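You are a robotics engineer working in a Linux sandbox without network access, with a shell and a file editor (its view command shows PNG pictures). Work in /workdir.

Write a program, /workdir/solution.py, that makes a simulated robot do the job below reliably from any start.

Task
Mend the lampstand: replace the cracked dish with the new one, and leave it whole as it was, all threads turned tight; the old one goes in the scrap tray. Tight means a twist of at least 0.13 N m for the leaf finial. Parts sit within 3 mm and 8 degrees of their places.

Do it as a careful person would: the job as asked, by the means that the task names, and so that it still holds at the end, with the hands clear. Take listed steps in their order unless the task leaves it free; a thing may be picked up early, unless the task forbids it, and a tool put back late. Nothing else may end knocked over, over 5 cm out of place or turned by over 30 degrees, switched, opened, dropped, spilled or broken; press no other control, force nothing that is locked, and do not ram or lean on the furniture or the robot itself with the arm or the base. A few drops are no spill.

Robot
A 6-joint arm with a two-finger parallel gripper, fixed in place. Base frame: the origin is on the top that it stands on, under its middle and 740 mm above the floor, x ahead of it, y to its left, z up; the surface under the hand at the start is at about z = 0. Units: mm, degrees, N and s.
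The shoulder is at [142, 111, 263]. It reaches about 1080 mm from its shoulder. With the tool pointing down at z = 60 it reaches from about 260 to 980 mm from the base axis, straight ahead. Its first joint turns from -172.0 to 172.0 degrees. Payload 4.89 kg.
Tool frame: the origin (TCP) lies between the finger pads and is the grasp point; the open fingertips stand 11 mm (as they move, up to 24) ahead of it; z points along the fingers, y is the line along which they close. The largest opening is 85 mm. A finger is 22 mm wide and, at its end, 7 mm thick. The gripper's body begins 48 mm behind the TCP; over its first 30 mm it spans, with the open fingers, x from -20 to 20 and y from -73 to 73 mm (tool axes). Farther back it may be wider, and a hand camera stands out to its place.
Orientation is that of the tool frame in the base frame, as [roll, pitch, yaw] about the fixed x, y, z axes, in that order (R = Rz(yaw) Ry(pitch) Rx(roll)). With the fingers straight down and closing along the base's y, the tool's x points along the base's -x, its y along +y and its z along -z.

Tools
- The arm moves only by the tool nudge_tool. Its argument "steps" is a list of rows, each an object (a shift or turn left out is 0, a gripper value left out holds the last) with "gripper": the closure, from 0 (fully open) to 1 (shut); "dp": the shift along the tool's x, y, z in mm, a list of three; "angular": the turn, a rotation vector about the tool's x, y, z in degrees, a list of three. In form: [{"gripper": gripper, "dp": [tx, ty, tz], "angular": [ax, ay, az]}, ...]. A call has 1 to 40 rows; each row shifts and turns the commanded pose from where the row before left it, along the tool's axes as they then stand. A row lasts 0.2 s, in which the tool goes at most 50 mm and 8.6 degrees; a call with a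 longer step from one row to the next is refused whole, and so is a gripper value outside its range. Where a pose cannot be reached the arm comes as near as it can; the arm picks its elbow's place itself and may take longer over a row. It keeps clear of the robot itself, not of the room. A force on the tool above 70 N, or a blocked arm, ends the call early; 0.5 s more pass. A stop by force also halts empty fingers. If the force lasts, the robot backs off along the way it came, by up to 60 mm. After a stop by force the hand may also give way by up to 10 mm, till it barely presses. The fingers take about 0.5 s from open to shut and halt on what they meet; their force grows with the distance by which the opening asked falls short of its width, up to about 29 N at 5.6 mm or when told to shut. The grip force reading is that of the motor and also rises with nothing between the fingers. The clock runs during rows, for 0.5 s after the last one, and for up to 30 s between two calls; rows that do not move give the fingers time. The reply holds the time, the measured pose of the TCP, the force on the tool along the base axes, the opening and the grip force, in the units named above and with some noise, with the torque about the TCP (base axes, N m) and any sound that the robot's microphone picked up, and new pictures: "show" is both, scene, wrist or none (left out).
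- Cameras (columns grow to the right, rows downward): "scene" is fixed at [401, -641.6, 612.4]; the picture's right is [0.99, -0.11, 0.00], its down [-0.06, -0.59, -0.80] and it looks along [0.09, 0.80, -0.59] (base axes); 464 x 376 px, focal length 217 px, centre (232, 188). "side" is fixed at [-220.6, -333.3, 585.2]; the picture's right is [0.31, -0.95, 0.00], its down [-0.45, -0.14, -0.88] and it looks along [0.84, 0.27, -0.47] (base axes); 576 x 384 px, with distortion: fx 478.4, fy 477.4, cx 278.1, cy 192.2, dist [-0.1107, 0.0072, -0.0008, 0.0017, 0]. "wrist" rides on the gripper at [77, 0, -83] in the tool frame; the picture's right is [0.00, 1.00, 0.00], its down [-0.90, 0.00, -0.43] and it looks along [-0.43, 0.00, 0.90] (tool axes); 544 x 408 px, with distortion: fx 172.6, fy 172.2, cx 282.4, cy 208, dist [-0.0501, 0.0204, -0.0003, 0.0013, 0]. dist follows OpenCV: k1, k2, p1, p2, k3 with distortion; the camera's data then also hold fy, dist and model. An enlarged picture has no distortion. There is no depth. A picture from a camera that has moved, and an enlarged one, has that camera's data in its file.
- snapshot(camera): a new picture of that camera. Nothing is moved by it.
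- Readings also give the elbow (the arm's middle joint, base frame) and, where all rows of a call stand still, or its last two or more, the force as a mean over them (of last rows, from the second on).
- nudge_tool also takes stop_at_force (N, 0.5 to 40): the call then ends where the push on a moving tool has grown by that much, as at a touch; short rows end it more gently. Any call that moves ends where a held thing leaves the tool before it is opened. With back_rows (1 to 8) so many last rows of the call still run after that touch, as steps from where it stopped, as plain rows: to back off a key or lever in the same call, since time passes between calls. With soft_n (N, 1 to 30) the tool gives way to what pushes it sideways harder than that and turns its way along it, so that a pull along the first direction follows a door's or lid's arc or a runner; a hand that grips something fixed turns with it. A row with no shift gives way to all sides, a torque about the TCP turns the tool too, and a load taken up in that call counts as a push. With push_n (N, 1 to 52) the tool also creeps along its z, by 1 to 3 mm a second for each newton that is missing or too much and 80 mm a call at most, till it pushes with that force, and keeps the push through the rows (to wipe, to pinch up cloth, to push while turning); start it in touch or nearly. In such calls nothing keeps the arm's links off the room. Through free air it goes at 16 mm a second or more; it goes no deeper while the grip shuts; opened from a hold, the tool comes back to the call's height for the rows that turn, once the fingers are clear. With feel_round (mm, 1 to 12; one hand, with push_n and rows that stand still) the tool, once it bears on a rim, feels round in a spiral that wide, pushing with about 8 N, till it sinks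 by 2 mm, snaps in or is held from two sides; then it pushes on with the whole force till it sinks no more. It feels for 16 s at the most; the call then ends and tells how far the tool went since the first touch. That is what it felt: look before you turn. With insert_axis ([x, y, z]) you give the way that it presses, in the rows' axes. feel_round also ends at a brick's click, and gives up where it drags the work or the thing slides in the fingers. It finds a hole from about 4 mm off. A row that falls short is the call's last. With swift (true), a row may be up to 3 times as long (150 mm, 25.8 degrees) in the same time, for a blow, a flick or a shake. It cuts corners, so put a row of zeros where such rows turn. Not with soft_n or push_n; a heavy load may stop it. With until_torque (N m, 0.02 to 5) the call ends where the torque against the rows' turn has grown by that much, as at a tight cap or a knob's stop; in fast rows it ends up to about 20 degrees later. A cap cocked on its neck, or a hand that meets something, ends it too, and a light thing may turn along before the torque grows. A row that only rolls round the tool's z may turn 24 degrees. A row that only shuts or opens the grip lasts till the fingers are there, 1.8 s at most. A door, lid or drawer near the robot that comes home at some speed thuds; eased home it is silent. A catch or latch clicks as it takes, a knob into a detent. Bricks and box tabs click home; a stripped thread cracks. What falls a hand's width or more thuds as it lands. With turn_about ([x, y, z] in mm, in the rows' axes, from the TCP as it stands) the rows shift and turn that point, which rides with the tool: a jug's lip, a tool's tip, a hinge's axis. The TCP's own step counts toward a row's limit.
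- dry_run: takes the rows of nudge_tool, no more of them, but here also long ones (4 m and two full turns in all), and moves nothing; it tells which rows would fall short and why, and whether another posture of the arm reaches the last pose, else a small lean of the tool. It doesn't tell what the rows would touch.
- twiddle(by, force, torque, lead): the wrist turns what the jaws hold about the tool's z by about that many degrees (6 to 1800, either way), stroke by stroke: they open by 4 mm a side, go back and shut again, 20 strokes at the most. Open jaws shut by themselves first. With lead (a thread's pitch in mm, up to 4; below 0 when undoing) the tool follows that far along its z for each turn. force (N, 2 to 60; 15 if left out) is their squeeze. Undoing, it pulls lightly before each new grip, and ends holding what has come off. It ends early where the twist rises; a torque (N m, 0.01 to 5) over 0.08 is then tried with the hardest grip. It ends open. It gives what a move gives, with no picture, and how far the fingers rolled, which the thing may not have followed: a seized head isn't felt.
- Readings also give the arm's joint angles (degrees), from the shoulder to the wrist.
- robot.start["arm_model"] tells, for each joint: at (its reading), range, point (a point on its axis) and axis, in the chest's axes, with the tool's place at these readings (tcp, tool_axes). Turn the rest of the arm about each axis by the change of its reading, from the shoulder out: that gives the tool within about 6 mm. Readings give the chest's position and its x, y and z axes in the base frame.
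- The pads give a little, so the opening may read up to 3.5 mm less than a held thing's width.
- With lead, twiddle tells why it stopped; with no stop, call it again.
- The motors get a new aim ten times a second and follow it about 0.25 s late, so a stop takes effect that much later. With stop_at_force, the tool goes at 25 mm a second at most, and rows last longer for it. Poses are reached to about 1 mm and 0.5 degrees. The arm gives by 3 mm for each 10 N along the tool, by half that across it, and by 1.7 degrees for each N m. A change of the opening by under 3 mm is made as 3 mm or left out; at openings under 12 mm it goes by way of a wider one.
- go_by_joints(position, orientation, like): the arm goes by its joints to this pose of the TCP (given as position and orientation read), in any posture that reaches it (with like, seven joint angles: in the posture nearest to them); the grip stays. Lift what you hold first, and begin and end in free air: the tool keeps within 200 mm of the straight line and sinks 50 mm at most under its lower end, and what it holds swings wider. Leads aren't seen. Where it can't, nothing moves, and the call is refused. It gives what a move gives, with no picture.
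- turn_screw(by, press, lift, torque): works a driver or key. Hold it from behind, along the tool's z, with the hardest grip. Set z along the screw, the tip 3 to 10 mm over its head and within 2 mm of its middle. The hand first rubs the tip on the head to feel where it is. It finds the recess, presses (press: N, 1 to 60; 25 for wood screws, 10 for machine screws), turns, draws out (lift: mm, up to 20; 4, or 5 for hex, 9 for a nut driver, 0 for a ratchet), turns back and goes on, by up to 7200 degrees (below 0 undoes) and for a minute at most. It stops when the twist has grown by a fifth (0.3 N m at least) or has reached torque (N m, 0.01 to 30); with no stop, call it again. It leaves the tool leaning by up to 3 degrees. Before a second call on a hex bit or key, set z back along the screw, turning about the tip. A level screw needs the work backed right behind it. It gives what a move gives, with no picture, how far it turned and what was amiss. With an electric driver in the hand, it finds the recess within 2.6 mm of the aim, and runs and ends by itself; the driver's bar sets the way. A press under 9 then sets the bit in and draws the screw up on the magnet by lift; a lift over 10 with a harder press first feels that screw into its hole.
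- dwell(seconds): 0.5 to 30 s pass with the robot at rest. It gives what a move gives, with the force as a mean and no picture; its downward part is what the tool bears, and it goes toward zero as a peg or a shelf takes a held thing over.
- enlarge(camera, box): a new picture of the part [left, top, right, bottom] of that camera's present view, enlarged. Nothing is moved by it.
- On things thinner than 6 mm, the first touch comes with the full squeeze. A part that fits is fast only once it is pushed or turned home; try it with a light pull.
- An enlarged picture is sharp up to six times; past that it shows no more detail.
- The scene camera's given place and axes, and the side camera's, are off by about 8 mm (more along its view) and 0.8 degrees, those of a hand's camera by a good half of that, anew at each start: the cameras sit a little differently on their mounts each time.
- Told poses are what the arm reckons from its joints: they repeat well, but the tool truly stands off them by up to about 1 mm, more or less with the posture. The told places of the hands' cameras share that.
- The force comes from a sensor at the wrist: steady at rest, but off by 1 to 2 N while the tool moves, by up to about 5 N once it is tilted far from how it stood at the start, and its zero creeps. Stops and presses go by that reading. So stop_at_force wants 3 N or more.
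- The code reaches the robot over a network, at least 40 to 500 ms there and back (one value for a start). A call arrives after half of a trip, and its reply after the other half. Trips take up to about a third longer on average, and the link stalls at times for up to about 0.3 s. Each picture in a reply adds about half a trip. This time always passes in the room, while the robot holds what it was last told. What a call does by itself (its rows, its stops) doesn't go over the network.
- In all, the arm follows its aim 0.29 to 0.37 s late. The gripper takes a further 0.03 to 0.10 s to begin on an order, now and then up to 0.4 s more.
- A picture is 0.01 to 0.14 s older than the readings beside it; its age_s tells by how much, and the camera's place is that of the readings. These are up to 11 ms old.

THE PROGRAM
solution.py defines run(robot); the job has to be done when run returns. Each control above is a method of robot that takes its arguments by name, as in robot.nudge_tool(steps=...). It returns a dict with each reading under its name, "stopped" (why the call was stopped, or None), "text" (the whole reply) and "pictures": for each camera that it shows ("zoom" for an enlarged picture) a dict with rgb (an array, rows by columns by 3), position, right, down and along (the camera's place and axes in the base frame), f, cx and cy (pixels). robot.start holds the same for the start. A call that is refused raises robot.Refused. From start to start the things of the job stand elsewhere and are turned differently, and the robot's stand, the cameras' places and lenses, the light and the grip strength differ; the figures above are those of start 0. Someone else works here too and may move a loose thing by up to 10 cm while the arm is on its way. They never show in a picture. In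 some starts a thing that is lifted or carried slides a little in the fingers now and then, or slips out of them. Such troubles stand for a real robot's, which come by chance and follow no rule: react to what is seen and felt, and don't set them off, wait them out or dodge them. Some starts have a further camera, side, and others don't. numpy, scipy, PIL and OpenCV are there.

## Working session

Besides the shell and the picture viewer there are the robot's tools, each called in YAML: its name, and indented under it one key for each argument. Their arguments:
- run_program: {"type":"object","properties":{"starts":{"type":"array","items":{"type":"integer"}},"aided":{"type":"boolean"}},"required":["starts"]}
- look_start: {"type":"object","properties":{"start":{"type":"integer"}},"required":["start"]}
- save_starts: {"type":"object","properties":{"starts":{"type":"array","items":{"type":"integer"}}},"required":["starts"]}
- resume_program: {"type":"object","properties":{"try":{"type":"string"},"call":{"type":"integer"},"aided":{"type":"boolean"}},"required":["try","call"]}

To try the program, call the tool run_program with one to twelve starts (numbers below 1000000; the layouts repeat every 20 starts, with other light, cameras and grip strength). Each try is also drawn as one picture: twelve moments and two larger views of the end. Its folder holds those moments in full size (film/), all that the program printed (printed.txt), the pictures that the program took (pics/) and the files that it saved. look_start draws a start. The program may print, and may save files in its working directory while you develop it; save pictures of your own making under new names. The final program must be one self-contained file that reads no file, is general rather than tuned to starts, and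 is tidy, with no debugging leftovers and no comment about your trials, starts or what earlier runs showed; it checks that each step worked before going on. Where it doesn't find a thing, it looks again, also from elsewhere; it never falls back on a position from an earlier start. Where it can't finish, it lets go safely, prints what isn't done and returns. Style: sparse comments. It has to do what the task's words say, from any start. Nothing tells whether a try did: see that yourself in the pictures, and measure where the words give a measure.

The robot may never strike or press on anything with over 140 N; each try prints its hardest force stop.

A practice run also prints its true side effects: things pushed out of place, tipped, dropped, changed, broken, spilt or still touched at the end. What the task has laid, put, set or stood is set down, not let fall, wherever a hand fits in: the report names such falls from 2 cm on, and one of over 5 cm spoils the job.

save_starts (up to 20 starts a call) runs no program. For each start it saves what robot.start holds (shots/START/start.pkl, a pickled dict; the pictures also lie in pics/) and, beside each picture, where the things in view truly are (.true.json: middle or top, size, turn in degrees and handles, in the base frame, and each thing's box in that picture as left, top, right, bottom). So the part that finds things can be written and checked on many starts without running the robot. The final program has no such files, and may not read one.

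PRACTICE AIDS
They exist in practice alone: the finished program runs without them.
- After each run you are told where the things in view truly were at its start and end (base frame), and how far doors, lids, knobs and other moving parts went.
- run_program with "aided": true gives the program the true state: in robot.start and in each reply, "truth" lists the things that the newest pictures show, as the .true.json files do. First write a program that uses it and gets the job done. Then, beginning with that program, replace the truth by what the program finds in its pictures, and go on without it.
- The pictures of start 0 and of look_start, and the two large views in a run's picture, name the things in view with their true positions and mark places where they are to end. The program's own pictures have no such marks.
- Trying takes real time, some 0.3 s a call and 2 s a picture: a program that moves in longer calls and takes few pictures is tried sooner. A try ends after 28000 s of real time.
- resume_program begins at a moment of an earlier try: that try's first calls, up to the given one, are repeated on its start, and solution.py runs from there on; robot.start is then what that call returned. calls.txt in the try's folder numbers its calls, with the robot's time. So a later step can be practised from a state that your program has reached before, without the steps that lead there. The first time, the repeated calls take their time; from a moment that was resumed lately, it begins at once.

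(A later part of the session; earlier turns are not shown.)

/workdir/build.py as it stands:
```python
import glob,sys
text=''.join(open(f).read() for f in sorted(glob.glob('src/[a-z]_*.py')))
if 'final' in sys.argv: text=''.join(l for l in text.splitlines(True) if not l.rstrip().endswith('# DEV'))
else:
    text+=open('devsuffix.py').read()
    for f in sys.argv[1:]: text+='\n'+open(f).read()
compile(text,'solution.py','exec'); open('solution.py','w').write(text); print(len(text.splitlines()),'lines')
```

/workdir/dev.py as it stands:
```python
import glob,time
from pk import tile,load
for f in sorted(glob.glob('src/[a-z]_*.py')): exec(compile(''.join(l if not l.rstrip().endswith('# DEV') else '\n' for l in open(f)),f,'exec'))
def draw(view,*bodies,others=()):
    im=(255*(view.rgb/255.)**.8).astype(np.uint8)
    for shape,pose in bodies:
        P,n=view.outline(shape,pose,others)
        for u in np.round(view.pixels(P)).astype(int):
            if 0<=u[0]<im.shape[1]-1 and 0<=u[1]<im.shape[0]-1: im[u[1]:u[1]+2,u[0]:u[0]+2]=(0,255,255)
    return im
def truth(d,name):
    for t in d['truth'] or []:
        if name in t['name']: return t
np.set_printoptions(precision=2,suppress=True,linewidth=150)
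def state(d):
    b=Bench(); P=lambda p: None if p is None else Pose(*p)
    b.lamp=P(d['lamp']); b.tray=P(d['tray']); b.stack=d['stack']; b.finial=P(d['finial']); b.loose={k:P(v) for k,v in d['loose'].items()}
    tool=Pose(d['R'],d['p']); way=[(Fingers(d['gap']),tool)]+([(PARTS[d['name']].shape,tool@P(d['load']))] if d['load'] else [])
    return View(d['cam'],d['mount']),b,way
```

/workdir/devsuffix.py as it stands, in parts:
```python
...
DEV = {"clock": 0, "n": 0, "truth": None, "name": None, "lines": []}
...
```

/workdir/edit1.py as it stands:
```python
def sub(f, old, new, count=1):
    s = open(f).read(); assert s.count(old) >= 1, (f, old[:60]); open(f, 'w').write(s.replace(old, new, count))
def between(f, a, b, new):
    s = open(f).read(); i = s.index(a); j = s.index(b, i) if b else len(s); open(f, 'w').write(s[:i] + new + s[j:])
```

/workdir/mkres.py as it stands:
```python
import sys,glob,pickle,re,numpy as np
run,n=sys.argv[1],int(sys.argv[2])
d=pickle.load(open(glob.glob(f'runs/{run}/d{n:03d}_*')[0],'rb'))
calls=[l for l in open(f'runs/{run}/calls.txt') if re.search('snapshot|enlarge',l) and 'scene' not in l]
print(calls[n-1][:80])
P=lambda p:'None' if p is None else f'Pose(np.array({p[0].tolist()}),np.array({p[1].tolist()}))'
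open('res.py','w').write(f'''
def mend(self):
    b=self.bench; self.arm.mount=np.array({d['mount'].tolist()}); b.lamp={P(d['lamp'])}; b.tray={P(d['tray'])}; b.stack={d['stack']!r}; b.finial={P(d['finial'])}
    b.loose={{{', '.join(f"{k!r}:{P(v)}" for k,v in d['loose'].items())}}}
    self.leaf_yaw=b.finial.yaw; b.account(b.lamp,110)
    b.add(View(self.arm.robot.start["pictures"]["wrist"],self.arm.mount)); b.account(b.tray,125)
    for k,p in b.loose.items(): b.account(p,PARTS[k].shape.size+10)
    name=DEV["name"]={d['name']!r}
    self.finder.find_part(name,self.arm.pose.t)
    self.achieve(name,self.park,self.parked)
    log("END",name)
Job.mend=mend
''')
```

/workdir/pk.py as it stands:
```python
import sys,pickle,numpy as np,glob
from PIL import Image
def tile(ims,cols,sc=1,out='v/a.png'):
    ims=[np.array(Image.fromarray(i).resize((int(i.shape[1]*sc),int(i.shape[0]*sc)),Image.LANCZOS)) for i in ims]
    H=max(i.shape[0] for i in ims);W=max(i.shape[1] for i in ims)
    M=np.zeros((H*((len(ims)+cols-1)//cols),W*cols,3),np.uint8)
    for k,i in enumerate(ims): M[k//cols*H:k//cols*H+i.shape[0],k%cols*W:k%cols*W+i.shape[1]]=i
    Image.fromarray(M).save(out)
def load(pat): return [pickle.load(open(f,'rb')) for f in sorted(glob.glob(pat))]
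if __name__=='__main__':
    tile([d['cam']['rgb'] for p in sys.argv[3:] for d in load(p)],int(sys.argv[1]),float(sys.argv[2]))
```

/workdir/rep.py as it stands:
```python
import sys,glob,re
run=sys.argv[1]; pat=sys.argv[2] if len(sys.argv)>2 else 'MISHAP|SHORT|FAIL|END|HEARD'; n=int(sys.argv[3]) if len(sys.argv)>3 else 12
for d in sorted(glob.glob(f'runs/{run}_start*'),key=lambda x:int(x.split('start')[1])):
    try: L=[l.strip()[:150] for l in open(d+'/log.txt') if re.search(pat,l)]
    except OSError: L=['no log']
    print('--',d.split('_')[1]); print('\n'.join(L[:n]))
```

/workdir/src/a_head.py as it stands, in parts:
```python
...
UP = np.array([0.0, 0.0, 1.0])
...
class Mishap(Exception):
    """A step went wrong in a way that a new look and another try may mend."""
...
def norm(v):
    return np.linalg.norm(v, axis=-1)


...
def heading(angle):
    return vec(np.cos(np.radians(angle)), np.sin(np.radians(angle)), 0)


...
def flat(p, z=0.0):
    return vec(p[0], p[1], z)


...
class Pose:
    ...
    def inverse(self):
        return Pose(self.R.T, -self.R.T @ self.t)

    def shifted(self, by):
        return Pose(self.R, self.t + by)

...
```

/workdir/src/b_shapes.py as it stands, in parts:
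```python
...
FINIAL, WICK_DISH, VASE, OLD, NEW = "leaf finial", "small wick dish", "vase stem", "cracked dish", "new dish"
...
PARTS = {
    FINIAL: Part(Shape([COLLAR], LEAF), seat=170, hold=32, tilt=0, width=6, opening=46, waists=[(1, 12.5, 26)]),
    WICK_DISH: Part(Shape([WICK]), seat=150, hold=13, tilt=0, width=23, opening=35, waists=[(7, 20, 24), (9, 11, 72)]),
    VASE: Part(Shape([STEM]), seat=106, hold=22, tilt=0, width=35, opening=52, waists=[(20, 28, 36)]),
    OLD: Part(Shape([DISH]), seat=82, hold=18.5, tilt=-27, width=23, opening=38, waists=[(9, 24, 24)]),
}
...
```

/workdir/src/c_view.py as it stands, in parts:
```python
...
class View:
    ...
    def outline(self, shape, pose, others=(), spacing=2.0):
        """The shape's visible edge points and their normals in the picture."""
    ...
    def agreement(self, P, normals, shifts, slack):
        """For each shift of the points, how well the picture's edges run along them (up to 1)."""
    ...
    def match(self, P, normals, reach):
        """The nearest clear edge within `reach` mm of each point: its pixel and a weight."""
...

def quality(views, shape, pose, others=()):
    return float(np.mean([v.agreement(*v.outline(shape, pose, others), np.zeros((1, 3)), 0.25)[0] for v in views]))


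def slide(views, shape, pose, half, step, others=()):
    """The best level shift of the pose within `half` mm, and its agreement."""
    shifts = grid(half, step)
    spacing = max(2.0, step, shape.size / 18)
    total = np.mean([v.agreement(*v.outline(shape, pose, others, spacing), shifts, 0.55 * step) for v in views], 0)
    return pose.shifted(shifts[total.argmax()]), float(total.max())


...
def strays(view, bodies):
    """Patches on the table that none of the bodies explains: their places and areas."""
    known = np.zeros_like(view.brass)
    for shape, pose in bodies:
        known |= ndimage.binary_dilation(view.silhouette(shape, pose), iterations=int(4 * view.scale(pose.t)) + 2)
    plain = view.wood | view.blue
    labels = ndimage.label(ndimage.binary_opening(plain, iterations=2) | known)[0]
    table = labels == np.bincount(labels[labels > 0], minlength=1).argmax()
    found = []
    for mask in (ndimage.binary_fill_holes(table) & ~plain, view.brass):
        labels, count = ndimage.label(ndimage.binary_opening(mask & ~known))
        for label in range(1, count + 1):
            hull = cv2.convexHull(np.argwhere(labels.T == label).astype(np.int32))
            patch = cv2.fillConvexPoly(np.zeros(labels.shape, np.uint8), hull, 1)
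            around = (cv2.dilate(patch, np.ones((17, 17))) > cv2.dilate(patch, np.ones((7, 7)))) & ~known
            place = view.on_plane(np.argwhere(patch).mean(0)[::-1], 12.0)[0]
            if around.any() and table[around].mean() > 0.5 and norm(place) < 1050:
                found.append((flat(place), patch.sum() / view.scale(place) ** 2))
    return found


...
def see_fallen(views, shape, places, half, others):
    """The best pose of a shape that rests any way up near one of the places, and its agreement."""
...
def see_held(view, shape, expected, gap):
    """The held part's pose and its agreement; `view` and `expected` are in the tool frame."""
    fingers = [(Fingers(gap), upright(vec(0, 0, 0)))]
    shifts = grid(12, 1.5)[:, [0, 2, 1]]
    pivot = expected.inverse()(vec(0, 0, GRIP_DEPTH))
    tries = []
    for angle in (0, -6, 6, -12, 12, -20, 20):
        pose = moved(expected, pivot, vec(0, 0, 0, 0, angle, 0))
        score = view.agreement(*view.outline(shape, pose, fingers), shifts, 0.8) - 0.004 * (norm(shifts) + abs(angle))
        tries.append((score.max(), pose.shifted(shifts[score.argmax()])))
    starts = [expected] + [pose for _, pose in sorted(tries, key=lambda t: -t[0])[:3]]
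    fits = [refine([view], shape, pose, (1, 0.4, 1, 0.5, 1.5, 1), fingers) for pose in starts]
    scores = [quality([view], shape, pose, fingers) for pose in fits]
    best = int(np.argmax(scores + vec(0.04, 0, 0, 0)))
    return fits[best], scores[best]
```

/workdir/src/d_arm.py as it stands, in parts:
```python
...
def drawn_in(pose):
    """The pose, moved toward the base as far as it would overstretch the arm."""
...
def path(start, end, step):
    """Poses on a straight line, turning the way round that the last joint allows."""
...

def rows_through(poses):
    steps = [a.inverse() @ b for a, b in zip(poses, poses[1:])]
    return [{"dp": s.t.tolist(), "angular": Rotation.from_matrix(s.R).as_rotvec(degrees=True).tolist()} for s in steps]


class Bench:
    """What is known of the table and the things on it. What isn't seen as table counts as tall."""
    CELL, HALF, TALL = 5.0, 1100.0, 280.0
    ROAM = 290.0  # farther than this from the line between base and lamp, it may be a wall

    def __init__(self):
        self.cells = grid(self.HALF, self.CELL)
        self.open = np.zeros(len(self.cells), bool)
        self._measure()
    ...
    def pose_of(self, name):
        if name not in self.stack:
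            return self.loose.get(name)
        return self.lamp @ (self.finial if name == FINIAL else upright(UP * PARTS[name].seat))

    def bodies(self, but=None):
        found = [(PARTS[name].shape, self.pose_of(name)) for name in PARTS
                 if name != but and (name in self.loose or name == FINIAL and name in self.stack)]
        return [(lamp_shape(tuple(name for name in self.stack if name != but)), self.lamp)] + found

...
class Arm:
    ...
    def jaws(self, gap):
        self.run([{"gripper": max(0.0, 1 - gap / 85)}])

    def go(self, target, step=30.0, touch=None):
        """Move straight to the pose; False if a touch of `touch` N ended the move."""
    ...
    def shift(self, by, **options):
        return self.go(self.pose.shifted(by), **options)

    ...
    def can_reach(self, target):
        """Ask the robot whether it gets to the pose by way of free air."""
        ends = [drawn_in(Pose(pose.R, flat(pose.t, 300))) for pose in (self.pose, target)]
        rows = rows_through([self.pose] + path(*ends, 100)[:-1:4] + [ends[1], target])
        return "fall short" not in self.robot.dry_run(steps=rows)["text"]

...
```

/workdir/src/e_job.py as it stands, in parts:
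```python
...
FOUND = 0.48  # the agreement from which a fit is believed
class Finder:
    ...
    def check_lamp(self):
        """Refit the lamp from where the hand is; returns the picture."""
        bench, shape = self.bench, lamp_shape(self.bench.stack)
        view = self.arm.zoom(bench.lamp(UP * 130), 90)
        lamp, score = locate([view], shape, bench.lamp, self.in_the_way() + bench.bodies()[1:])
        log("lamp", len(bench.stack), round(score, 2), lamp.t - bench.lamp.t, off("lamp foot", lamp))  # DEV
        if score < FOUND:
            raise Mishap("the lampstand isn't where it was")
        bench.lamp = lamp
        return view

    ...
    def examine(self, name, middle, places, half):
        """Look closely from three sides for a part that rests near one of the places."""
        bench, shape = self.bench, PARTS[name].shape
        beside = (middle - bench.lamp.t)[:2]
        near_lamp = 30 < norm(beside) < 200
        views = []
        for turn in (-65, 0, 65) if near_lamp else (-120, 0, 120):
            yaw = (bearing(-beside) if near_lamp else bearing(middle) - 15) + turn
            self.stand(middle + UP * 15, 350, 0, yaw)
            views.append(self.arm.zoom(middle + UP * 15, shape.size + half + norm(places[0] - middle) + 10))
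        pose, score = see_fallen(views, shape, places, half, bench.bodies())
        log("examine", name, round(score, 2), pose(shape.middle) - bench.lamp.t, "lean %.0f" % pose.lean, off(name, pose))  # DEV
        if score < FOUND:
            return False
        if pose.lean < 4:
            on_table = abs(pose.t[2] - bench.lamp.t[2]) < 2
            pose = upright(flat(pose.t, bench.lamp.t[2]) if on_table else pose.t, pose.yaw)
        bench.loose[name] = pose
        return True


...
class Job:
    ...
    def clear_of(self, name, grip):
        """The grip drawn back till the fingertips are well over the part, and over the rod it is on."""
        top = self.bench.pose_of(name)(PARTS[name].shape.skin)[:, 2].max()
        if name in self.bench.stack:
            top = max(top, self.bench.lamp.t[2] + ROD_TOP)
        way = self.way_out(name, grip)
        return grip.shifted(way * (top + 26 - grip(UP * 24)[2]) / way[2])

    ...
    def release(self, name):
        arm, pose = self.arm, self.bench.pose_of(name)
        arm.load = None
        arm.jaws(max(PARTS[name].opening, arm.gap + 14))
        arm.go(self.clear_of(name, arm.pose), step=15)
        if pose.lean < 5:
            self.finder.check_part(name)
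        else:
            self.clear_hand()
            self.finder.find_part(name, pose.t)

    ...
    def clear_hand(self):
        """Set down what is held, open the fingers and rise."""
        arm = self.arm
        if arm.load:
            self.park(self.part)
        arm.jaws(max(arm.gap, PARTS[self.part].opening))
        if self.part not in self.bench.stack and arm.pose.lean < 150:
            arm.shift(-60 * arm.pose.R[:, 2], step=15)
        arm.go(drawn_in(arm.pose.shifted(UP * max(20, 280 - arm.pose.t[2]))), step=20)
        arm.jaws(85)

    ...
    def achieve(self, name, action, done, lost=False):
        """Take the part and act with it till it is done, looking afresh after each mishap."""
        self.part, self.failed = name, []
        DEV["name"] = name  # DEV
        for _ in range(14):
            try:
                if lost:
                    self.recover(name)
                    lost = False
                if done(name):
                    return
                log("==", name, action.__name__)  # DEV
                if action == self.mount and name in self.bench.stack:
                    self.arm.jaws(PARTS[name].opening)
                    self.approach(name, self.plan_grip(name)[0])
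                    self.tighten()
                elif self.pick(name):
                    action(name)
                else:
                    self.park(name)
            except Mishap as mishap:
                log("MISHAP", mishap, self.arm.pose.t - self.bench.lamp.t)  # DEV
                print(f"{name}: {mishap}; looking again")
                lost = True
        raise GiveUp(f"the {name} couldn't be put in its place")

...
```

resume_program:
  try: "020_start7"
  call: 125
  aided: true

```text
start 7: the program ran to its end; ended at 270 s after 11 calls; force stops 0; side effects: lp finial is still touched; picture: runs/022_start7/film.png
truly, at the start (base frame, mm): new dish middle [589.0, -385.0, 12.0], turned 93.0 degrees; vase stem middle [502.0, -134.0, 128.0], turned -45.0 degrees; small wick dish middle [502.0, -134.0, 160.0], turned -45.0 degrees; leaf finial middle [502.0, -134.0, 199.0], turned -45.0 degrees; cracked dish middle [502.0, -134.0, 94.0], turned -45.0 degrees; scrap tray top [746.0, -173.0, 4.0], turned -45.0 degrees; leaflet middle [620.0, 204.0, 133.0], turned -51.0 degrees; lamp foot middle [502.0, -134.0, 90.0], turned -45.0 degrees
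truly, at the end (base frame, mm): new dish middle [589.0, -385.0, 12.0], turned 93.0 degrees; vase stem middle [502.0, -134.0, 128.0], turned -45.0 degrees; small wick dish middle [502.0, -134.0, 160.0], turned -45.0 degrees; leaf finial middle [502.0, -134.0, 205.0], turned 132.0 degrees; cracked dish middle [502.0, -134.0, 94.0], turned -45.0 degrees; scrap tray top [746.0, -173.0, 4.0], turned -45.0 degrees; lamp foot middle [502.0, -134.0, 90.0], turned -45.0 degrees; scrap tray middle [746.0, -173.0, 9.0], turned -45.0 degrees; leaflet middle [620.0, 204.0, 133.0], turned -51.0 degrees
start [ 501.  -135.1  228.6] [ 0.2 -0.2 -0.5] 6.0 [[502.0, -134.0, 208.0]] 
4 [ 501.1 -135.1  233. ] [-0.2  0.3  0. ] 6.0 [[502.0, -134.0, 205.0]] 
4 [ 501.2 -135.1  237.4] [ 0.   0.5 -0.9] 6.0 [[502.0, -135.0, 209.0]] 
6 [ 501.2 -135.3  242.7] [-0.2  0.2 -1. ] 6.0 [[502.0, -134.0, 215.0]] 
6 [ 501.4 -135.4  249.4] [-0.1  0.7 -0.8] 6.0 [[502.0, -135.0, 221.0]] 
back [ 500.8 -135.2  233.1] [0.5 0.3 1.3] 6.0 [[502.0, -134.0, 205.0]] stopped in row 7: the force on the tool changed by as much a
```

```bash
cd /workdir && python - <<'E'
exec(open('edit1.py').read())
sub('src/c_view.py',"    plain = view.wood | view.blue\n","    plain = view.wood | ndimage.binary_dilation(view.blue, iterations=3)\n")
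exec(open('dev.py').read())
last=None
for f in sorted(glob.glob('runs/020_start6/d*.pkl')):
    d=load(f)[0]; t=truth(d,'tray')
    if t and 'top' in t and t['top']!=last: print(f,t['top'],t['yaw']); last=t['top']
d=load('runs/020_start7/d013*')[0]; v,b,w=state(d)
print([(p[:2].round(),round(a)) for p,a in strays(v,b.bodies()) if a>1500])
E
grep -A14 "== cracked" runs/020_start6/log.txt | cut -c1-140 | head -24
```

```text
runs/020_start6/d001_overview.pkl [781.0, -279.0, 4.0] -45.0
runs/020_start6/d028_find_lamp.pkl [816.0, -289.0, 4.0] -33.0
[(array([336., 538.]), 11290), (array([ 599., -377.]), 7270), (array([ 597., -371.]), 4769)]
 324 #25 == cracked dish scrap
 330 #26 lamp 1 0.86 [-0.3  0.3  0. ] T:[ 1.2 -0.5]
 330 #26 part cracked dish 0.88 [-0.  -0.   0.1] T:[ 0.2 -0.5  0.1] tilt 0 yaw -45.0
 339 #26 close 23 24.0 [-0.5  1.4  1.3]
 346 #27 HEARD ['heard: thud']
 349 #27 MISHAP DROP [131.2 -22.2 231.2]
 360 #29 find_lamp 0.66 [ 538.1 -241.6    0. ] T:[ 1.1 -1.6]
 360 #29 on_rod cracked dish -0.03 [ 0.3 -0.  81.9] 0.0 T:[-124.6   -7.6   81.9] tilt 0 yaw -108.0
 364 #30 strays cracked dish [array([128.4,   7.7,   0. ]), array([128.3,   7.7,   0. ])]
 383 #33 examine cracked dish 0.82 [126.1   6.5  11.9] lean 0 T:[ 1.2 -1.2 -0.1] tilt 0 yaw -108.0
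 406 #34 tray [ 817.2 -288.1    0. ] T:[1.2 0.9]
 406 #34 == cracked dish scrap
 413 #35 part cracked dish 0.81 [ 0.2 -0.3  0. ] T:[ 1.4 -1.4  0. ] tilt 0 yaw -108.0
 418 #35 close 23 24.0 [ 0.  -1.7  0.8]
 428 #37 load 0.89 [-0.  -0.1 -0.6] [-0.  -0.4 -0. ] T:[-0.3 -2.2  1.2] tilt 0 yaw -122.0
 437 #37 down cracked dish lean 0 [0.6 0.3 0.8]
 440 #38 part cracked dish 0.86 [1.6 0.3 0. ] T:[ 0.8 -0.9  0. ] tilt 0 yaw -152.0
 450 #40 tray [ 816.1 -289.     0. ] T:[ 0.1 -0. ]
 450 #40 == new dish mount
 457 #41 part new dish 0.92 [0.1 0.1 0. ] T:[ 0.9 -1.2  0. ] tilt 0 yaw 179.0
 462 #41 close 23 23.1 [0.3 1.  0.7]
 470 #42 lamp 0 0.73 [0.1 0.8 0. ] T:[ 1.2 -0.8]
 470 #43 rod 0.79 [-0.1 -0.3 -0. ]
 470 #44 load 0.87 [ 0.7  0.  -0.1] [-0.2  0.1 -0.4] T:[0.5 0.  0.2] tilt 0 yaw -157.0
```

```bash
cd /workdir && cat > inject2.py <<'E'
import random
_go, _pick = Arm.go, Job.pick
RNG = random.Random()
def pick(self, name):
    if "seeded" not in DEV: DEV["seeded"] = RNG.seed(int(abs(self.bench.lamp.t[0]) * 1000) + SEED)
    n = DEV.setdefault("picks", {}); key = (name, name in self.bench.stack); n[key] = n.get(key, 0) + 1
    DEV["lat"] = RNG.uniform(10, 60) if n[key] == 1 and name not in (OLD, NEW) and RNG.random() < CHANCE else None
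    return _pick(self, name)
def go_(self, target, *a, **kw):
    if self.load and DEV.get("lat") is not None:
        poses = path(self.pose, target, 2)
        d = [norm(((p @ self.load[1]).t - self.bench.lamp.t)[:2]) - DEV["lat"] for p in poses]
        for i in range(1, len(d)):
            if d[i] * d[i - 1] <= 0:
                _go(self, poses[i]); lat, DEV["lat"] = DEV["lat"], None; self.load = None
                self.jaws(min(85, self.gap + 25))
                raise Mishap("DROP %s %.0f" % (DEV["name"], lat))
    return _go(self, target, *a, **kw)
Arm.go, Job.pick = go_, pick
def tighten(self): self.arm.jaws(46); self.arm.shift(UP * 70); self.tight = True
Job.tighten = tighten
def run(robot, _r=run):
    import builtins; globals()["print"] = lambda *a: builtins.print(*a) if a[0][:4] in ("Done", "Not ", "Stop") else None
    _r(robot)
SEED, CHANCE = 1, 0.6
E
python build.py inject2.py
```

```text
1582 lines
```

run_program:
  starts: [12,13,14,15,16,17]
  aided: true

```text
start 12: the program ran to its end; ended at 797 s after 378 calls; force stops 0; side effects: none; picture: runs/023_start12/film.png
truly, at the start (base frame, mm): new dish middle [828.0, -217.0, 12.0], turned -163.0 degrees; vase stem middle [600.0, -90.0, 128.0], turned 0.0 degrees; small wick dish middle [600.0, -90.0, 160.0], turned 0.0 degrees; leaf finial middle [600.0, -90.0, 199.0], turned 0.0 degrees; cracked dish middle [600.0, -90.0, 94.0], turned 0.0 degrees; scrap tray top [800.0, 55.0, 4.0], turned 0.0 degrees; lamp foot middle [600.0, -90.0, 90.0], turned 0.0 degrees
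truly, at the end (base frame, mm): new dish middle [600.0, -90.0, 94.0], turned 152.0 degrees; vase stem middle [600.0, -90.0, 128.0], turned 30.0 degrees; small wick dish middle [600.0, -90.0, 160.0], turned -31.0 degrees; leaf finial middle [600.0, -90.0, 205.0], turned 26.0 degrees; cracked dish middle [803.0, 59.0, 16.0], turned -38.0 degrees; scrap tray top [800.0, 55.0, 4.0], turned 0.0 degrees; scrap tray middle [800.0, 55.0, 9.0], turned 0.0 degrees
Done: the new dish is on, the finial is tight and the cracked dish is in the tray.

start 13: the program ran to its end; ended at 995 s after 497 calls; force stops 0; side effects: none; picture: runs/023_start13/film.png
truly, at the start (base frame, mm): new dish middle [637.0, -499.0, 12.0], turned 27.0 degrees; vase stem middle [573.0, -276.0, 128.0], turned -45.0 degrees; small wick dish middle [573.0, -276.0, 160.0], turned -45.0 degrees; leaf finial middle [573.0, -276.0, 199.0], turned -45.0 degrees; cracked dish middle [573.0, -276.0, 94.0], turned -45.0 degrees; scrap tray top [817.0, -315.0, 4.0], turned -45.0 degrees; leaflet middle [658.0, -11.0, 133.0], turned -36.0 degrees; timber offcut middle [410.0, 382.0, 18.0], turned 95.0 degrees
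truly, at the end (base frame, mm): new dish middle [574.0, -276.0, 94.0], turned 52.0 degrees; vase stem middle [574.0, -276.0, 128.0], turned 165.0 degrees; small wick dish middle [573.0, -276.0, 160.0], turned 143.0 degrees; leaf finial middle [573.0, -276.0, 205.0], turned 160.0 degrees; cracked dish middle [821.0, -316.0, 16.0], turned -59.0 degrees; scrap tray top [817.0, -315.0, 4.0], turned -45.0 degrees; scrap tray middle [817.0, -315.0, 9.0], turned -45.0 degrees
Done: the new dish is on, the finial is tight and the cracked dish is in the tray.

start 14: the program ran to its end; ended at 998 s after 444 calls; force stops 0; side effects: none; picture: runs/023_start14/film.png
truly, at the start (base frame, mm): new dish middle [610.0, -420.0, 12.0], turned 46.0 degrees; vase stem middle [573.0, -205.0, 128.0], turned -45.0 degrees; small wick dish middle [573.0, -205.0, 160.0], turned -45.0 degrees; leaf finial middle [573.0, -205.0, 199.0], turned -45.0 degrees; cracked dish middle [573.0, -205.0, 94.0], turned -45.0 degrees; scrap tray top [817.0, -244.0, 4.0], turned -45.0 degrees
truly, at the end (base frame, mm): new dish middle [572.0, -203.0, 94.0], turned 52.0 degrees; vase stem middle [571.0, -203.0, 128.0], turned -1.0 degrees; small wick dish middle [571.0, -203.0, 160.0], turned -172.0 degrees; leaf finial middle [571.0, -204.0, 205.0], turned 160.0 degrees; cracked dish middle [818.0, -242.0, 16.0], turned 142.0 degrees; scrap tray top [817.0, -244.0, 4.0], turned -45.0 degrees; scrap tray middle [817.0, -244.0, 9.0], turned -45.0 degrees
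Done: the new dish is on, the finial is tight and the cracked dish is in the tray.

start 15: the program ran to its end; ended at 817 s after 408 calls; force stops 0; side effects: none; picture: runs/023_start15/film.png
truly, at the start (base frame, mm): new dish middle [676.0, -541.0, 12.0], turned 77.0 degrees; vase stem middle [537.0, -311.0, 128.0], turned -45.0 degrees; small wick dish middle [537.0, -311.0, 160.0], turned -45.0 degrees; leaf finial middle [537.0, -311.0, 199.0], turned -45.0 degrees; cracked dish middle [537.0, -311.0, 94.0], turned -45.0 degrees; scrap tray top [781.0, -350.0, 4.0], turned -45.0 degrees
truly, at the end (base frame, mm): new dish middle [537.0, -312.0, 94.0], turned 82.0 degrees; vase stem middle [537.0, -312.0, 128.0], turned -107.0 degrees; small wick dish middle [532.0, -476.0, 10.0], turned -107.0 degrees; leaf finial middle [362.0, -341.0, 29.0], turned 30.0 degrees; cracked dish middle [783.0, -349.0, 16.0], turned -172.0 degrees; scrap tray top [781.0, -350.0, 4.0], turned -45.0 degrees; lamp foot middle [537.0, -311.0, 90.0], turned -45.0 degrees; scrap tray middle [781.0, -350.0, 9.0], turned -45.0 degrees; leaflet middle [673.0, 1.0, 133.0], turned -38.0 degrees
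Stopped: row 4 steps farther than a row can; nothing moved.
Not done: putting the small wick dish on, putting the leaf finial on, tightening the finial.

start 16: the program ran to its end; ended at 368 s after 170 calls; force stops 0; side effects: none; picture: runs/023_start16/film.png
truly, at the start (base frame, mm): new dish middle [795.0, -198.0, 12.0], turned 118.0 degrees; vase stem middle [600.0, -90.0, 128.0], turned 0.0 degrees; small wick dish middle [600.0, -90.0, 160.0], turned 0.0 degrees; leaf finial middle [600.0, -90.0, 199.0], turned 0.0 degrees; cracked dish middle [600.0, -90.0, 94.0], turned 0.0 degrees; scrap tray top [800.0, 55.0, 4.0], turned 0.0 degrees; leaflet middle [482.0, 206.0, 133.0], turned -6.0 degrees
truly, at the end (base frame, mm): new dish middle [795.0, -198.0, 12.0], turned 118.0 degrees; vase stem middle [600.0, -89.0, 128.0], turned 0.0 degrees; small wick dish middle [600.0, -89.0, 160.0], turned 0.0 degrees; leaf finial middle [596.0, -120.0, 120.0], turned 170.0 degrees; cracked dish middle [600.0, -89.0, 94.0], turned 0.0 degrees; scrap tray top [800.0, 55.0, 4.0], turned 0.0 degrees
Stopped: the leaf finial wasn't found.
Not done: putting the new dish on, putting the leaf finial on, tightening the finial, scrapping the cracked dish.

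start 17: the program ran to its end; ended at 884 s after 456 calls; force stops 0; side effects: none; picture: runs/023_start17/film.png
truly, at the start (base frame, mm): new dish middle [782.0, -234.0, 12.0], turned 169.0 degrees; vase stem middle [600.0, -90.0, 128.0], turned 0.0 degrees; small wick dish middle [600.0, -90.0, 160.0], turned 0.0 degrees; leaf finial middle [600.0, -90.0, 199.0], turned 0.0 degrees; cracked dish middle [600.0, -90.0, 94.0], turned 0.0 degrees; scrap tray top [800.0, 55.0, 4.0], turned 0.0 degrees
truly, at the end (base frame, mm): new dish middle [605.0, -88.0, 94.0], turned 168.0 degrees; vase stem middle [604.0, -88.0, 128.0], turned 9.0 degrees; small wick dish middle [604.0, -88.0, 160.0], turned 150.0 degrees; leaf finial middle [604.0, -88.0, 205.0], turned -155.0 degrees; cracked dish middle [801.0, 57.0, 16.0], turned 98.0 degrees; scrap tray top [800.0, 55.0, 4.0], turned 0.0 degrees; scrap tray middle [800.0, 55.0, 9.0], turned 0.0 degrees
Done: the new dish is on, the finial is tight and the cracked dish is in the tray.
```

```bash
cd /workdir && python rep.py 023 'MISHAP|SHORT|FAIL|END|STOP|examine [lsv]|examine.* 0\.[0-5]|rescue|STAND' 16 | cut -c1-120
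```

```text
-- start12
57 #16 examine new dish 0.9 [ 227.9 -126.9   11.7] lean 0 T:[ 0.7  0.1 -0.6] tilt 0 yaw -163.0
270 #17 MISHAP DROP leaf finial 10 [ -3.6 -11.  249.3]
306 #23 examine leaf finial 0.77 [ -24.3 -137.9    8.5] lean 102 T:[ 0.7 -0.7 -0.8] tilt 102 yaw -170.0
306 #23 rescue 26378 of 42 lean 5 to part 105 [-0.9 -2.4  3. ] 26
392 #29 examine leaf finial 0.75 [-156.6  -94.1    8.6] lean 101 T:[ 0.3 -0.  -0.7] tilt 102 yaw -38.0
392 #29 rescue 6894 of 62 lean 41 to part 60 [0.1 0.3 7.7] 26
785 #66 END 25.4 [  0.    0.  175.2]
-- start13
221 #17 MISHAP DROP leaf finial 46 [-47.1  -6.9 249.1]
249 #23 examine leaf finial 0.77 [-27.9 -99.9   8.5] lean 101 T:[ 0.  -0.5 -0.5] tilt 102 yaw -92.0
249 #23 rescue 9934 of 30 lean 56 to part 45 [0.3 1.6 6.6] 26
335 #27 MISHAP DROP small wick dish 31 [-18.4 -26.4 228.1]
359 #33 examine small wick dish 0.94 [ -96.3 -103.1   10.9] lean 180 T:[-0.  -1.1  0.9] tilt 180 yaw -55.0
359 #33 rescue 26795 of 40 lean 50 to part 130 [-5.2 -6.2 14.4] 72
400 #34 MISHAP a part slipped out of the fingers [ -82.1 -120.9   43.6]
426 #40 examine small wick dish 0.94 [ -81.5 -106.4   11. ] lean 180
426 #40 rescue 27013 of 31 lean 50 to part 130 [ 7.6  2.8 14.4] 72
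512 #46 examine small wick dish 0.86 [-115.5 -120.9    9.2] lean 0 T:[-0.2 -0.9 -0.8] tilt 0 yaw 123.0
571 #50 STOP [ 571.1 -267.6  211.1] stopped in row 20: the held thing left the tool; the commanded pose is
575 #50 MISHAP a part slipped out of the fingers [ -2.2   8.3 211.1]
634 #59 MISHAP it isn't where it should be [  38.7 -216.5   70.9]
669 #65 examine new dish 0.87 [  16.1 -171.7   11.7] lean 0 T:[ 0.1 -1.1 -0.4] tilt 0 yaw 27.0
744 #74 MISHAP DROP vase stem 48 [-45.   12.3 242.3]
780 #81 examine vase stem 0.73 [-29.2   8.2 110.2] lean 47 T:[-0.6 -1.1  0.2] tilt 46 yaw -80.0
-- start14
298 #20 MISHAP DROP small wick dish 28 [-20.6  20.6 228.1]
338 #27 examine small wick dish 0.73 [-14.2  26.3 120.1] lean 81 T:[-0.7  1.3 -0.4] tilt 81 yaw 7.0
338 #27 rescue 3162 of 125 lean 56 to part 25 [-0.  -1.1 15. ] 24
389 #28 MISHAP DROP small wick dish 41 [-40.3  59.7 153.1]
433 #35 examine small wick dish 0.84 [-23.2  36.2 107.4] lean 31 T:[ 0.1  2.  -1.1] tilt 31 yaw -28.0
433 #35 rescue 3273 of 176 lean 4 to part 35 [-0.3 -1.4 15.2] 24
751 #62 MISHAP DROP leaf finial 48 [-22.  -42.1 251. ]
779 #68 examine leaf finial 0.68 [-121.1    2.6    9. ] lean 102 T:[-0.6  2.3 -1.4] tilt 102 yaw -99.0
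779 #68 rescue 26251 of 32 lean 5 to part 105 [ 0.9 -2.4  3. ] 26
856 #74 examine leaf finial 0.73 [-164.2  -77.8    9.1] lean 102 T:[-0.7  1.8 -1.3] tilt 102 yaw -112.0
856 #74 rescue 7089 of 78 lean 58 to part 45 [-0.1  0.2  7.8] 26
992 #83 END 24.5 [  0.    0.  175.6]
-- start15
49 #16 examine new dish 0.87 [ 138.7 -229.9   11.7] lean 0 T:[-0.2  0.4 -1. ] tilt 0 yaw 77.0
224 #17 MISHAP DROP leaf finial 27 [-22.1  17.7 248.9]
259 #24 examine leaf finial 0.38 [-11.4 -29.1 120.7] lean 18 T:[ -4.3 -32.3 -62.1] tilt 45 yaw 99.0
304 #27 examine leaf finial 0.59 [ -7.2   4.  181.5] lean 45 T:[-0.1  0.7 -1.2] tilt 45 yaw 99.0
304 #27 rescue 7392 of 21 lean 5 to part 40 [-1.5 -0.9 10.8] 26
416 #34 MISHAP DROP vase stem 47 [-20.5 -43.1 237.3]
450 #41 examine vase stem 0.65 [-16.3 -25.4 110.7] lean 46 T:[-1.   0.6 -1. ] tilt 45 yaw -57.0
450 #41 rescue 2626 of 244 lean 15 to part 60 [-1.  -2.9 25. ] 36
505 #42 STOP [ 476.8 -472.7  145.6] stopped in row 4: the held thing left the tool; the commanded pose is
507 #42 MISHAP a part slipped out of the fingers [ -60.5 -162.7  146.3]
538 #48 examine vase stem 0.69 [127.4 -89.5  17. ] lean 91 T:[-1.   0.6 -0.7] tilt 90 yaw 114.0
538 #48 rescue 2830 of 85 lean 31 to part 60 [-0.  -0.4 17.9] 36
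730 #71 MISHAP DROP small wick dish 39 [ 27.8  26.3 232.8]
755 #77 examine small wick dish 0.96 [102.8  91.   10.8] lean 179 T:[0.2 0.9 0.1] tilt 180 yaw -92.0
755 #77 rescue 28944 of 23 lean 40 to part 140 [ 5.9  3.4 14.4] 72
814 #79 SHORT [ 5.2 13.3 19.1]
-- start16
51 #16 examine new dish 0.88 [ 194.7 -108.    12.1] lean 0 T:[-0.3  0.9  0.4] tilt 0 yaw 118.0
241 #17 MISHAP DROP leaf finial 53 [-11.5 -51.9 248.6]
274 #24 examine leaf finial 0.48 [  7.9 -27.  115.9] lean 42 T:[11.8  4.6 -3.8] tilt 27 yaw 170.0
319 #27 examine leaf finial 0.31 [ -0.9  -1.1 187.2] lean 6 T:[ 3.  30.5 67.5] tilt 27 yaw 170.0
365 #31 FAIL the leaf finial wasn't found
-- start17
56 #16 examine new dish 0.88 [ 182.1 -144.3   12.1] lean 0 T:[-0.   0.1 -0.7] tilt 0 yaw 169.0
260 #17 MISHAP DROP leaf finial 53 [-12.2 -52.8 248.5]
283 #23 examine leaf finial 0.77 [ -46.4 -117.7    8.5] lean 102 T:[-0.8  0.4 -1.2] tilt 102 yaw 42.0
283 #23 rescue 17186 of 32 lean 57 to part 45 [0.6 1.5 6.6] 26
402 #30 MISHAP DROP vase stem 14 [  3.6 -13.9 237.6]
432 #36 examine vase stem 0.88 [  26.6 -146.6   21.9] lean 0 T:[ 0.4  0.2 -0.9] tilt 0 yaw -17.0
629 #58 MISHAP DROP small wick dish 20 [-13.8 -13.6 230.7]
667 #65 examine small wick dish 0.79 [-27.4 -30.2 104.1] lean 150 T:[0.2 0.9 0.3] tilt 150 yaw -56.0
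667 #65 rescue 25922 of 30 lean 60 to part 90 [-5.3 -9.2 14. ] 72
754 #67 MISHAP nothing took its weight [ 137.3 -111.5   23.3]
877 #82 END 23.9 [  0.    0.  175.2]
```

```bash
cd /workdir && awk '$1>=755' runs/023_start15/log.txt | cut -c1-150; echo; awk '$1>=667 && $1<=790' runs/023_start17/log.txt | cut -c1-150|head -12; python pk.py 3 0.9 'runs/023_start16/d02[234]*'
```

```text
 755 #77 examine small wick dish 0.96 [102.8  91.   10.8] lean 179 T:[0.2 0.9 0.1] tilt 180 yaw -92.0
 755 #77 == small wick dish mount
 755 #77 rescue 28944 of 23 lean 40 to part 140 [ 5.9  3.4 14.4] 72
 780 #78 part small wick dish 0.85 [ 0.4 -0.6  0. ] T:[0.5 0.3 0.1] tilt 180 yaw -92.0
 786 #78 close 72 72.0 [-1.2 -0.2  0.6]
 790 #78 park small wick dish [ -46.4 -173.9    0.7] 238.17010727629108
 799 #79 load 0.81 [-0.4 -0.5 -1.3] [-0.   1.   5.1] T:[1.3 0.1 0.2] tilt 79 yaw -84.0
 807 #79 down small wick dish lean 80 [ 1.2 -0.4  0.9]
 814 #79 SHORT [ 5.2 13.3 19.1] 
 814 #79 MISHAP the arm didn't get where it was sent [ 107.  -135.6  135.3]
 814 #79 FAIL row 4 steps farther than a row can; nothing moved

 667 #65 examine small wick dish 0.79 [-27.4 -30.2 104.1] lean 150 T:[0.2 0.9 0.3] tilt 150 yaw -56.0
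 667 #65 == small wick dish mount
 667 #65 rescue 25922 of 30 lean 60 to part 90 [-5.3 -9.2 14. ] 72
 704 #66 part small wick dish 0.65 [-1.1 -1.8  0. ] T:[-0.9 -0.9  0.3] tilt 150 yaw -56.0
 720 #66 close 72 69.7 [-7.8 -1.3 10.3]
 724 #66 park small wick dish [ 145.5 -106.     0.8] 257.14781741247583
 735 #67 load 0.86 [-2.1 -0.3  8.7] [0.  4.4 3.2] T:[-0.8  0.   0.3] tilt 25 yaw -17.0
 754 #67 MISHAP nothing took its weight [ 137.3 -111.5   23.3]
 754 #67 park small wick dish [ 145.5 -106.     0.8] 257.14781741247583
 758 #68 load 0.9 [ 3.7 -0.3  4.2] [-0.3 28.   2. ] T:[ 0.7  0.3 -0.2] tilt 3 yaw 149.0
 768 #68 down small wick dish lean 0 [ 0.  -0.5  1. ]
 771 #69 part small wick dish 0.87 [-0.4  0.   0. ] T:[ 0.6  1.  -0.8] tilt 0 yaw 150.0
```

View /workdir/v/a.png

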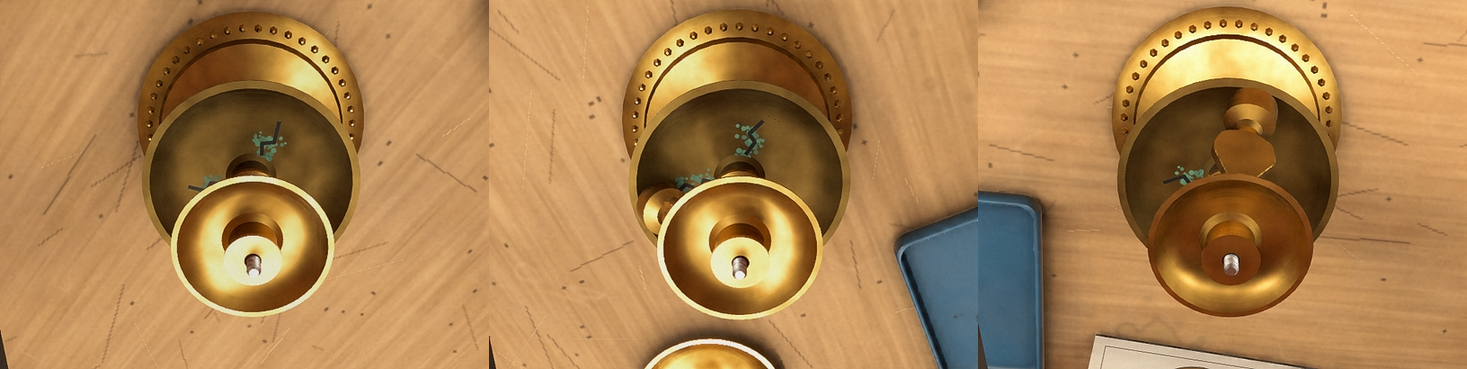

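```bash
cd /workdir && python - <<'E'
exec(open('edit1.py').read())
C,D,J='src/c_view.py','src/d_arm.py','src/e_job.py'
between(C,"def quality(","def slide(",'''def agreement(views, shape, pose, others, shifts, slack, spacing=2.0):
    """The views' agreement with each shift of the pose, weighted by how much of the shape each one sees."""
    outlines = [view.outline(shape, pose, others, spacing) for view in views]
    return np.average([view.agreement(*outline, shifts, slack) for view, outline in zip(views, outlines)], 0,
                      [len(P) + 1 for P, _ in outlines])


def quality(views, shape, pose, others=()):
    return float(agreement(views, shape, pose, others, np.zeros((1, 3)), 0.25)[0])


''')
sub(C,'''    spacing = max(2.0, step, shape.size / 18)
    total = np.mean([v.agreement(*v.outline(shape, pose, others, spacing), shifts, 0.55 * step) for v in views], 0)
''','''    total = agreement(views, shape, pose, others, shifts, 0.55 * step, spacing=max(2.0, step, shape.size / 18))
''')
sub(C,"score = view.agreement(*view.outline(shape, pose, fingers), shifts, 0.8) - 0.004","score = agreement([view], shape, pose, fingers, shifts, 0.8) - 0.004")
between(D,"def rows_through","class Bench",'''def rows_through(poses, longest=45.0):
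    rows = []
    for a, b in zip(poses, poses[1:]):
        step = a.inverse() @ b
        count = int(norm(step.t) / longest) + 1
        shift = {"dp": (step.t / count).tolist()}
        rows += [shift] * (count - 1) + [dict(shift, angular=Rotation.from_matrix(step.R).as_rotvec(degrees=True).tolist())]
    return rows


''')
sub(D,"[ends[1], target])","[ends[1], target], longest=np.inf)")
sub(J,"            arm.shift(-60 * arm.pose.R[:, 2], step=15)","            arm.go(drawn_in(arm.pose.shifted(-60 * arm.pose.R[:, 2])), step=15)")
sub(J,"        arm.go(self.clear_of(name, arm.pose), step=15)\n        if pose.lean","        arm.go(drawn_in(self.clear_of(name, arm.pose)), step=15)\n        if pose.lean")
sub(J,"            except Mishap as mishap:","            except (Mishap, self.arm.robot.Refused) as mishap:")
sub(J,"near_lamp = 30 <","near_lamp = 15 <")
sub(J,'''        if score < FOUND:
            return False
        if pose.lean < 4:''','''        if len(places) > 1 and score > 0.7 * FOUND:
            place = flat(pose(shape.middle), places[0][2])
            return self.examine(name, place, [place], 22)
        if score < FOUND:
            return False
        if pose.lean < 4:''')
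E
cat > t5.py <<'E'
from dev import *
for run,pat in (('023_start16','d02[234]*'),('023_start15','d02[234]*')):
    ds=load(f'runs/{run}/{pat}'); st=[state(d) for d in ds]; views=[s[0] for s in st]; b=st[0][1]; sh=PARTS[FINIAL].shape
    pose=b.pose_of(OLD); ring=[pose(0.62*58*heading(a)+UP*5) for a in range(0,360,60)]
    t=time.time(); p,q=see_fallen(views,sh,ring,17,b.bodies()); print(q,p.lean,p(sh.middle),truth(ds[2],'finial'),time.time()-t)
E
python t5.py; python mkres.py 023_start16 20; python build.py res.py
```

```text
0.45519619382532134 23.68960005855479 [ 595.9  -119.92  120.19] {'name': 'leaf finial', 'centre': [596.0, -120.0, 120.0], 'size': [30.0, 26.0, 58.0], 'yaw': 170.0, 'tilt': 27, 'foot_top_z': [87.0, 152.0]} 44.33967065811157
0.2913900086016802 61.206416647763966 [ 554.4  -308.37  113.62] {'name': 'leaf finial', 'centre': [530.0, -307.0, 182.0], 'size': [30.0, 26.0, 58.0], 'yaw': 99.0, 'tilt': 45, 'foot_top_z': [148.0, 217.0]} 46.71862983703613
145 253.9 s snapshot

1583 lines
```

resume_program:
  try: "023_start16"
  call: 145
  aided: true

```text
start 16: the program ran to its end; ended at 612 s after 116 calls; force stops 0; side effects: none; picture: runs/024_start16/film.png
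truly, at the start (base frame, mm): new dish middle [795.0, -198.0, 12.0], turned 118.0 degrees; vase stem middle [600.0, -90.0, 128.0], turned 0.0 degrees; small wick dish middle [600.0, -90.0, 160.0], turned 0.0 degrees; leaf finial middle [600.0, -90.0, 199.0], turned 0.0 degrees; cracked dish middle [600.0, -90.0, 94.0], turned 0.0 degrees; scrap tray top [800.0, 55.0, 4.0], turned 0.0 degrees; leaflet middle [482.0, 206.0, 133.0], turned -6.0 degrees
truly, at the end (base frame, mm): new dish middle [795.0, -198.0, 12.0], turned 118.0 degrees; vase stem middle [599.0, -88.0, 128.0], turned -3.0 degrees; small wick dish middle [600.0, -88.0, 160.0], turned -3.0 degrees; leaf finial middle [564.0, -265.0, 29.0], turned 131.0 degrees; cracked dish middle [600.0, -88.0, 94.0], turned -3.0 degrees; scrap tray top [800.0, 55.0, 4.0], turned 0.0 degrees; lamp foot middle [600.0, -89.0, 90.0], turned 0.0 degrees
leaf finial: a part slipped out of the fingers; looking again
Not done: putting the new dish on, putting the leaf finial on, tightening the finial, scrapping the cracked dish.
```

```bash
cd /workdir && cut -c1-150 runs/024_start16/log.txt | head -24
```

```text
 255 #1 strays leaf finial []
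 259 #2 strays leaf finial []
 275 #5 examine leaf finial 0.55 [ -4.  -30.4 119.1] lean 29 T:[-0.1  1.1 -0.6] tilt 27 yaw 170.0
 314 #8 examine leaf finial 0.63 [ -4.1 -30.8 119.1] lean 27 T:[-0.2  0.7 -0.5] tilt 27 yaw 170.0
 314 #8 == leaf finial park
 314 #8 rescue 5497 of 128 lean 37 to part 60 [-1.2 -2.  11.5] 26
 353 #9 part leaf finial 0.62 [ 0.8 -0.6  0. ] T:[ 0.2  0.2 -0.5] tilt 27 yaw 170.0
 361 #9 close 26 25.7 [ 1.8 -7.8  6.4]
 362 #9 STOP [ 563.  -151.3  165.7] stopped in row 11: the held thing left the tool; the commanded pose is
 364 #9 MISHAP a part slipped out of the fingers [-36.9 -62.9 165.4]
 379 #11 find_lamp 0.68 [599.5 -88.    0.3] T:[-0.5  1. ]
 379 #11 on_rod leaf finial 0.03 [  0.4  -0.7 170.1] 101.8 T:[ 9.9 37.3 99.5] tilt 114 yaw 159.0
 384 #12 strays leaf finial [array([  53.6, -386.5,    0. ])]
 390 #15 examine leaf finial 0.28 [  74.4 -380.8   11.7] lean 91 T:[  83.8 -342.8  -88. ] tilt 114 yaw 159.0
 410 #16 strays leaf finial []
 426 #19 examine leaf finial 0.67 [ -9.8 -37.2  99.2] lean 114 T:[-0.3  0.7 -0.5] tilt 114 yaw 159.0
 464 #22 examine leaf finial 0.63 [ -9.9 -37.1  99.3] lean 114 T:[-0.5  0.9 -0.4] tilt 114 yaw 159.0
 464 #22 == leaf finial park
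 464 #22 rescue 26079 of 78 lean 21 to part 135 [0.  0.2 7.3] 26
 493 #23 part leaf finial 0.56 [0.5 0.4 0. ] T:[ 0.4  1.2 -0.4] tilt 114 yaw 159.0
 498 #23 close 26 26.0 [-0.1 -1.6  0.7]
 503 #23 park leaf finial [-104.5 -147.    -0.3] 245.0
 514 #24 load 0.81 [-1.4  0.4  1.5] [0.1 0.4 0.6] T:[-2.7 -0.5  0.5] tilt 90 yaw -90.0
 524 #24 down leaf finial lean 90 [-0.3 -0.6  0.1]
```

```bash
cd /workdir && for d in runs/014_* runs/020_* runs/023_*; do echo -n "$(basename $d): "; grep -h " try " $d/log.txt | awk '{print $4}' | uniq -c | awk '{printf "%s:%s ",$2,$1}'; echo -n " lower:"; grep -c " lower " $d/log.txt; done; for d in runs/013_*; do grep creep $d/log.txt | tail -1; done; cat runs/0{14,20,23}_*/log.txt | grep -E " (lamp [0-9]|rod|load|part|on_rod) " | python -c "
import sys,re,collections
D=collections.defaultdict(list)
for l in sys.stdin:
    m=re.match(r'\s*\d+ #\d+ (lamp \d|rod|load|part [a-z ]+|on_rod [a-z ]+?) (-?[01]\.\d+)',l)
    if m: D[m.group(1).strip()].append(float(m.group(2)))
for k,v in sorted(D.items()): print(k,len(v),[x for x in sorted(v) if x>0.25][:7])"
```

```text
014_start0:  lower:0
014_start1: new:1 vase:1 small:1 leaf:2  lower:3
014_start2: new:1 vase:1 small:1 leaf:1  lower:3
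014_start3:  lower:0
014_start4:  lower:0
014_start5: new:1 vase:1 small:1 leaf:1  lower:3
020_start10: new:1 vase:1 small:1 leaf:1  lower:3
020_start11:  lower:0
020_start6: new:1 vase:1 small:1 leaf:1  lower:3
020_start7: new:1 vase:1 small:1 leaf:1  lower:3
020_start8: new:4 vase:1 small:1 leaf:1  lower:3
020_start9: new:1 vase:1 small:1 leaf:1  lower:3
023_start12: new:1 vase:1 small:1 leaf:1  lower:3
023_start13: new:1 vase:1 small:1 leaf:2  lower:3
023_start14: new:1 vase:1 small:1 leaf:1  lower:3
023_start15: new:1 vase:1  lower:2
023_start16:  lower:0
023_start17: new:1 vase:1 small:1 leaf:1  lower:3
 748 #46   creep -0.5 0.31
 657 #46   creep 0.8 0.28
 676 #46   creep -0.3 0.29
 731 #47   creep -0.2 0.32
 640 #53   creep -0.3 0.26
 618 #47   creep 0.8 0.28
 656 #49   creep 0.9 0.28
 638 #47   creep -0.8 0.31
 691 #59   creep 0.6 0.33
lamp 0 13 [0.63, 0.64, 0.65, 0.66, 0.67, 0.69, 0.69]
lamp 1 43 [0.73, 0.73, 0.73, 0.76, 0.76, 0.76, 0.77]
lamp 2 45 [0.68, 0.69, 0.71, 0.71, 0.72, 0.72, 0.73]
lamp 3 43 [0.63, 0.72, 0.73, 0.73, 0.73, 0.74, 0.74]
lamp 4 21 [0.74, 0.76, 0.77, 0.77, 0.78, 0.79, 0.79]
load 127 [0.63, 0.66, 0.66, 0.69, 0.7, 0.71, 0.72]
on_rod cracked dish 7 [0.78]
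on_rod leaf finial 57 [0.58, 0.59, 0.6, 0.6, 0.6, 0.61, 0.61]
on_rod new dish 17 [0.8, 0.8, 0.8, 0.81, 0.81, 0.82, 0.82]
on_rod small wick dish 30 [0.66, 0.69, 0.73, 0.73, 0.74, 0.75, 0.75]
on_rod vase stem 36 [0.57, 0.59, 0.61, 0.61, 0.62, 0.63, 0.63]
part cracked dish 49 [0.71, 0.75, 0.77, 0.77, 0.77, 0.77, 0.78]
part leaf finial 81 [0.34, 0.38, 0.39, 0.4, 0.41, 0.42, 0.42]
part new dish 31 [0.76, 0.76, 0.78, 0.81, 0.82, 0.83, 0.84]
part small wick dish 68 [0.65, 0.74, 0.75, 0.75, 0.76, 0.76, 0.78]
part vase stem 78 [0.62, 0.65, 0.66, 0.68, 0.68, 0.69, 0.7]
rod 53 [0.58, 0.61, 0.61, 0.64, 0.66, 0.66, 0.67]
```

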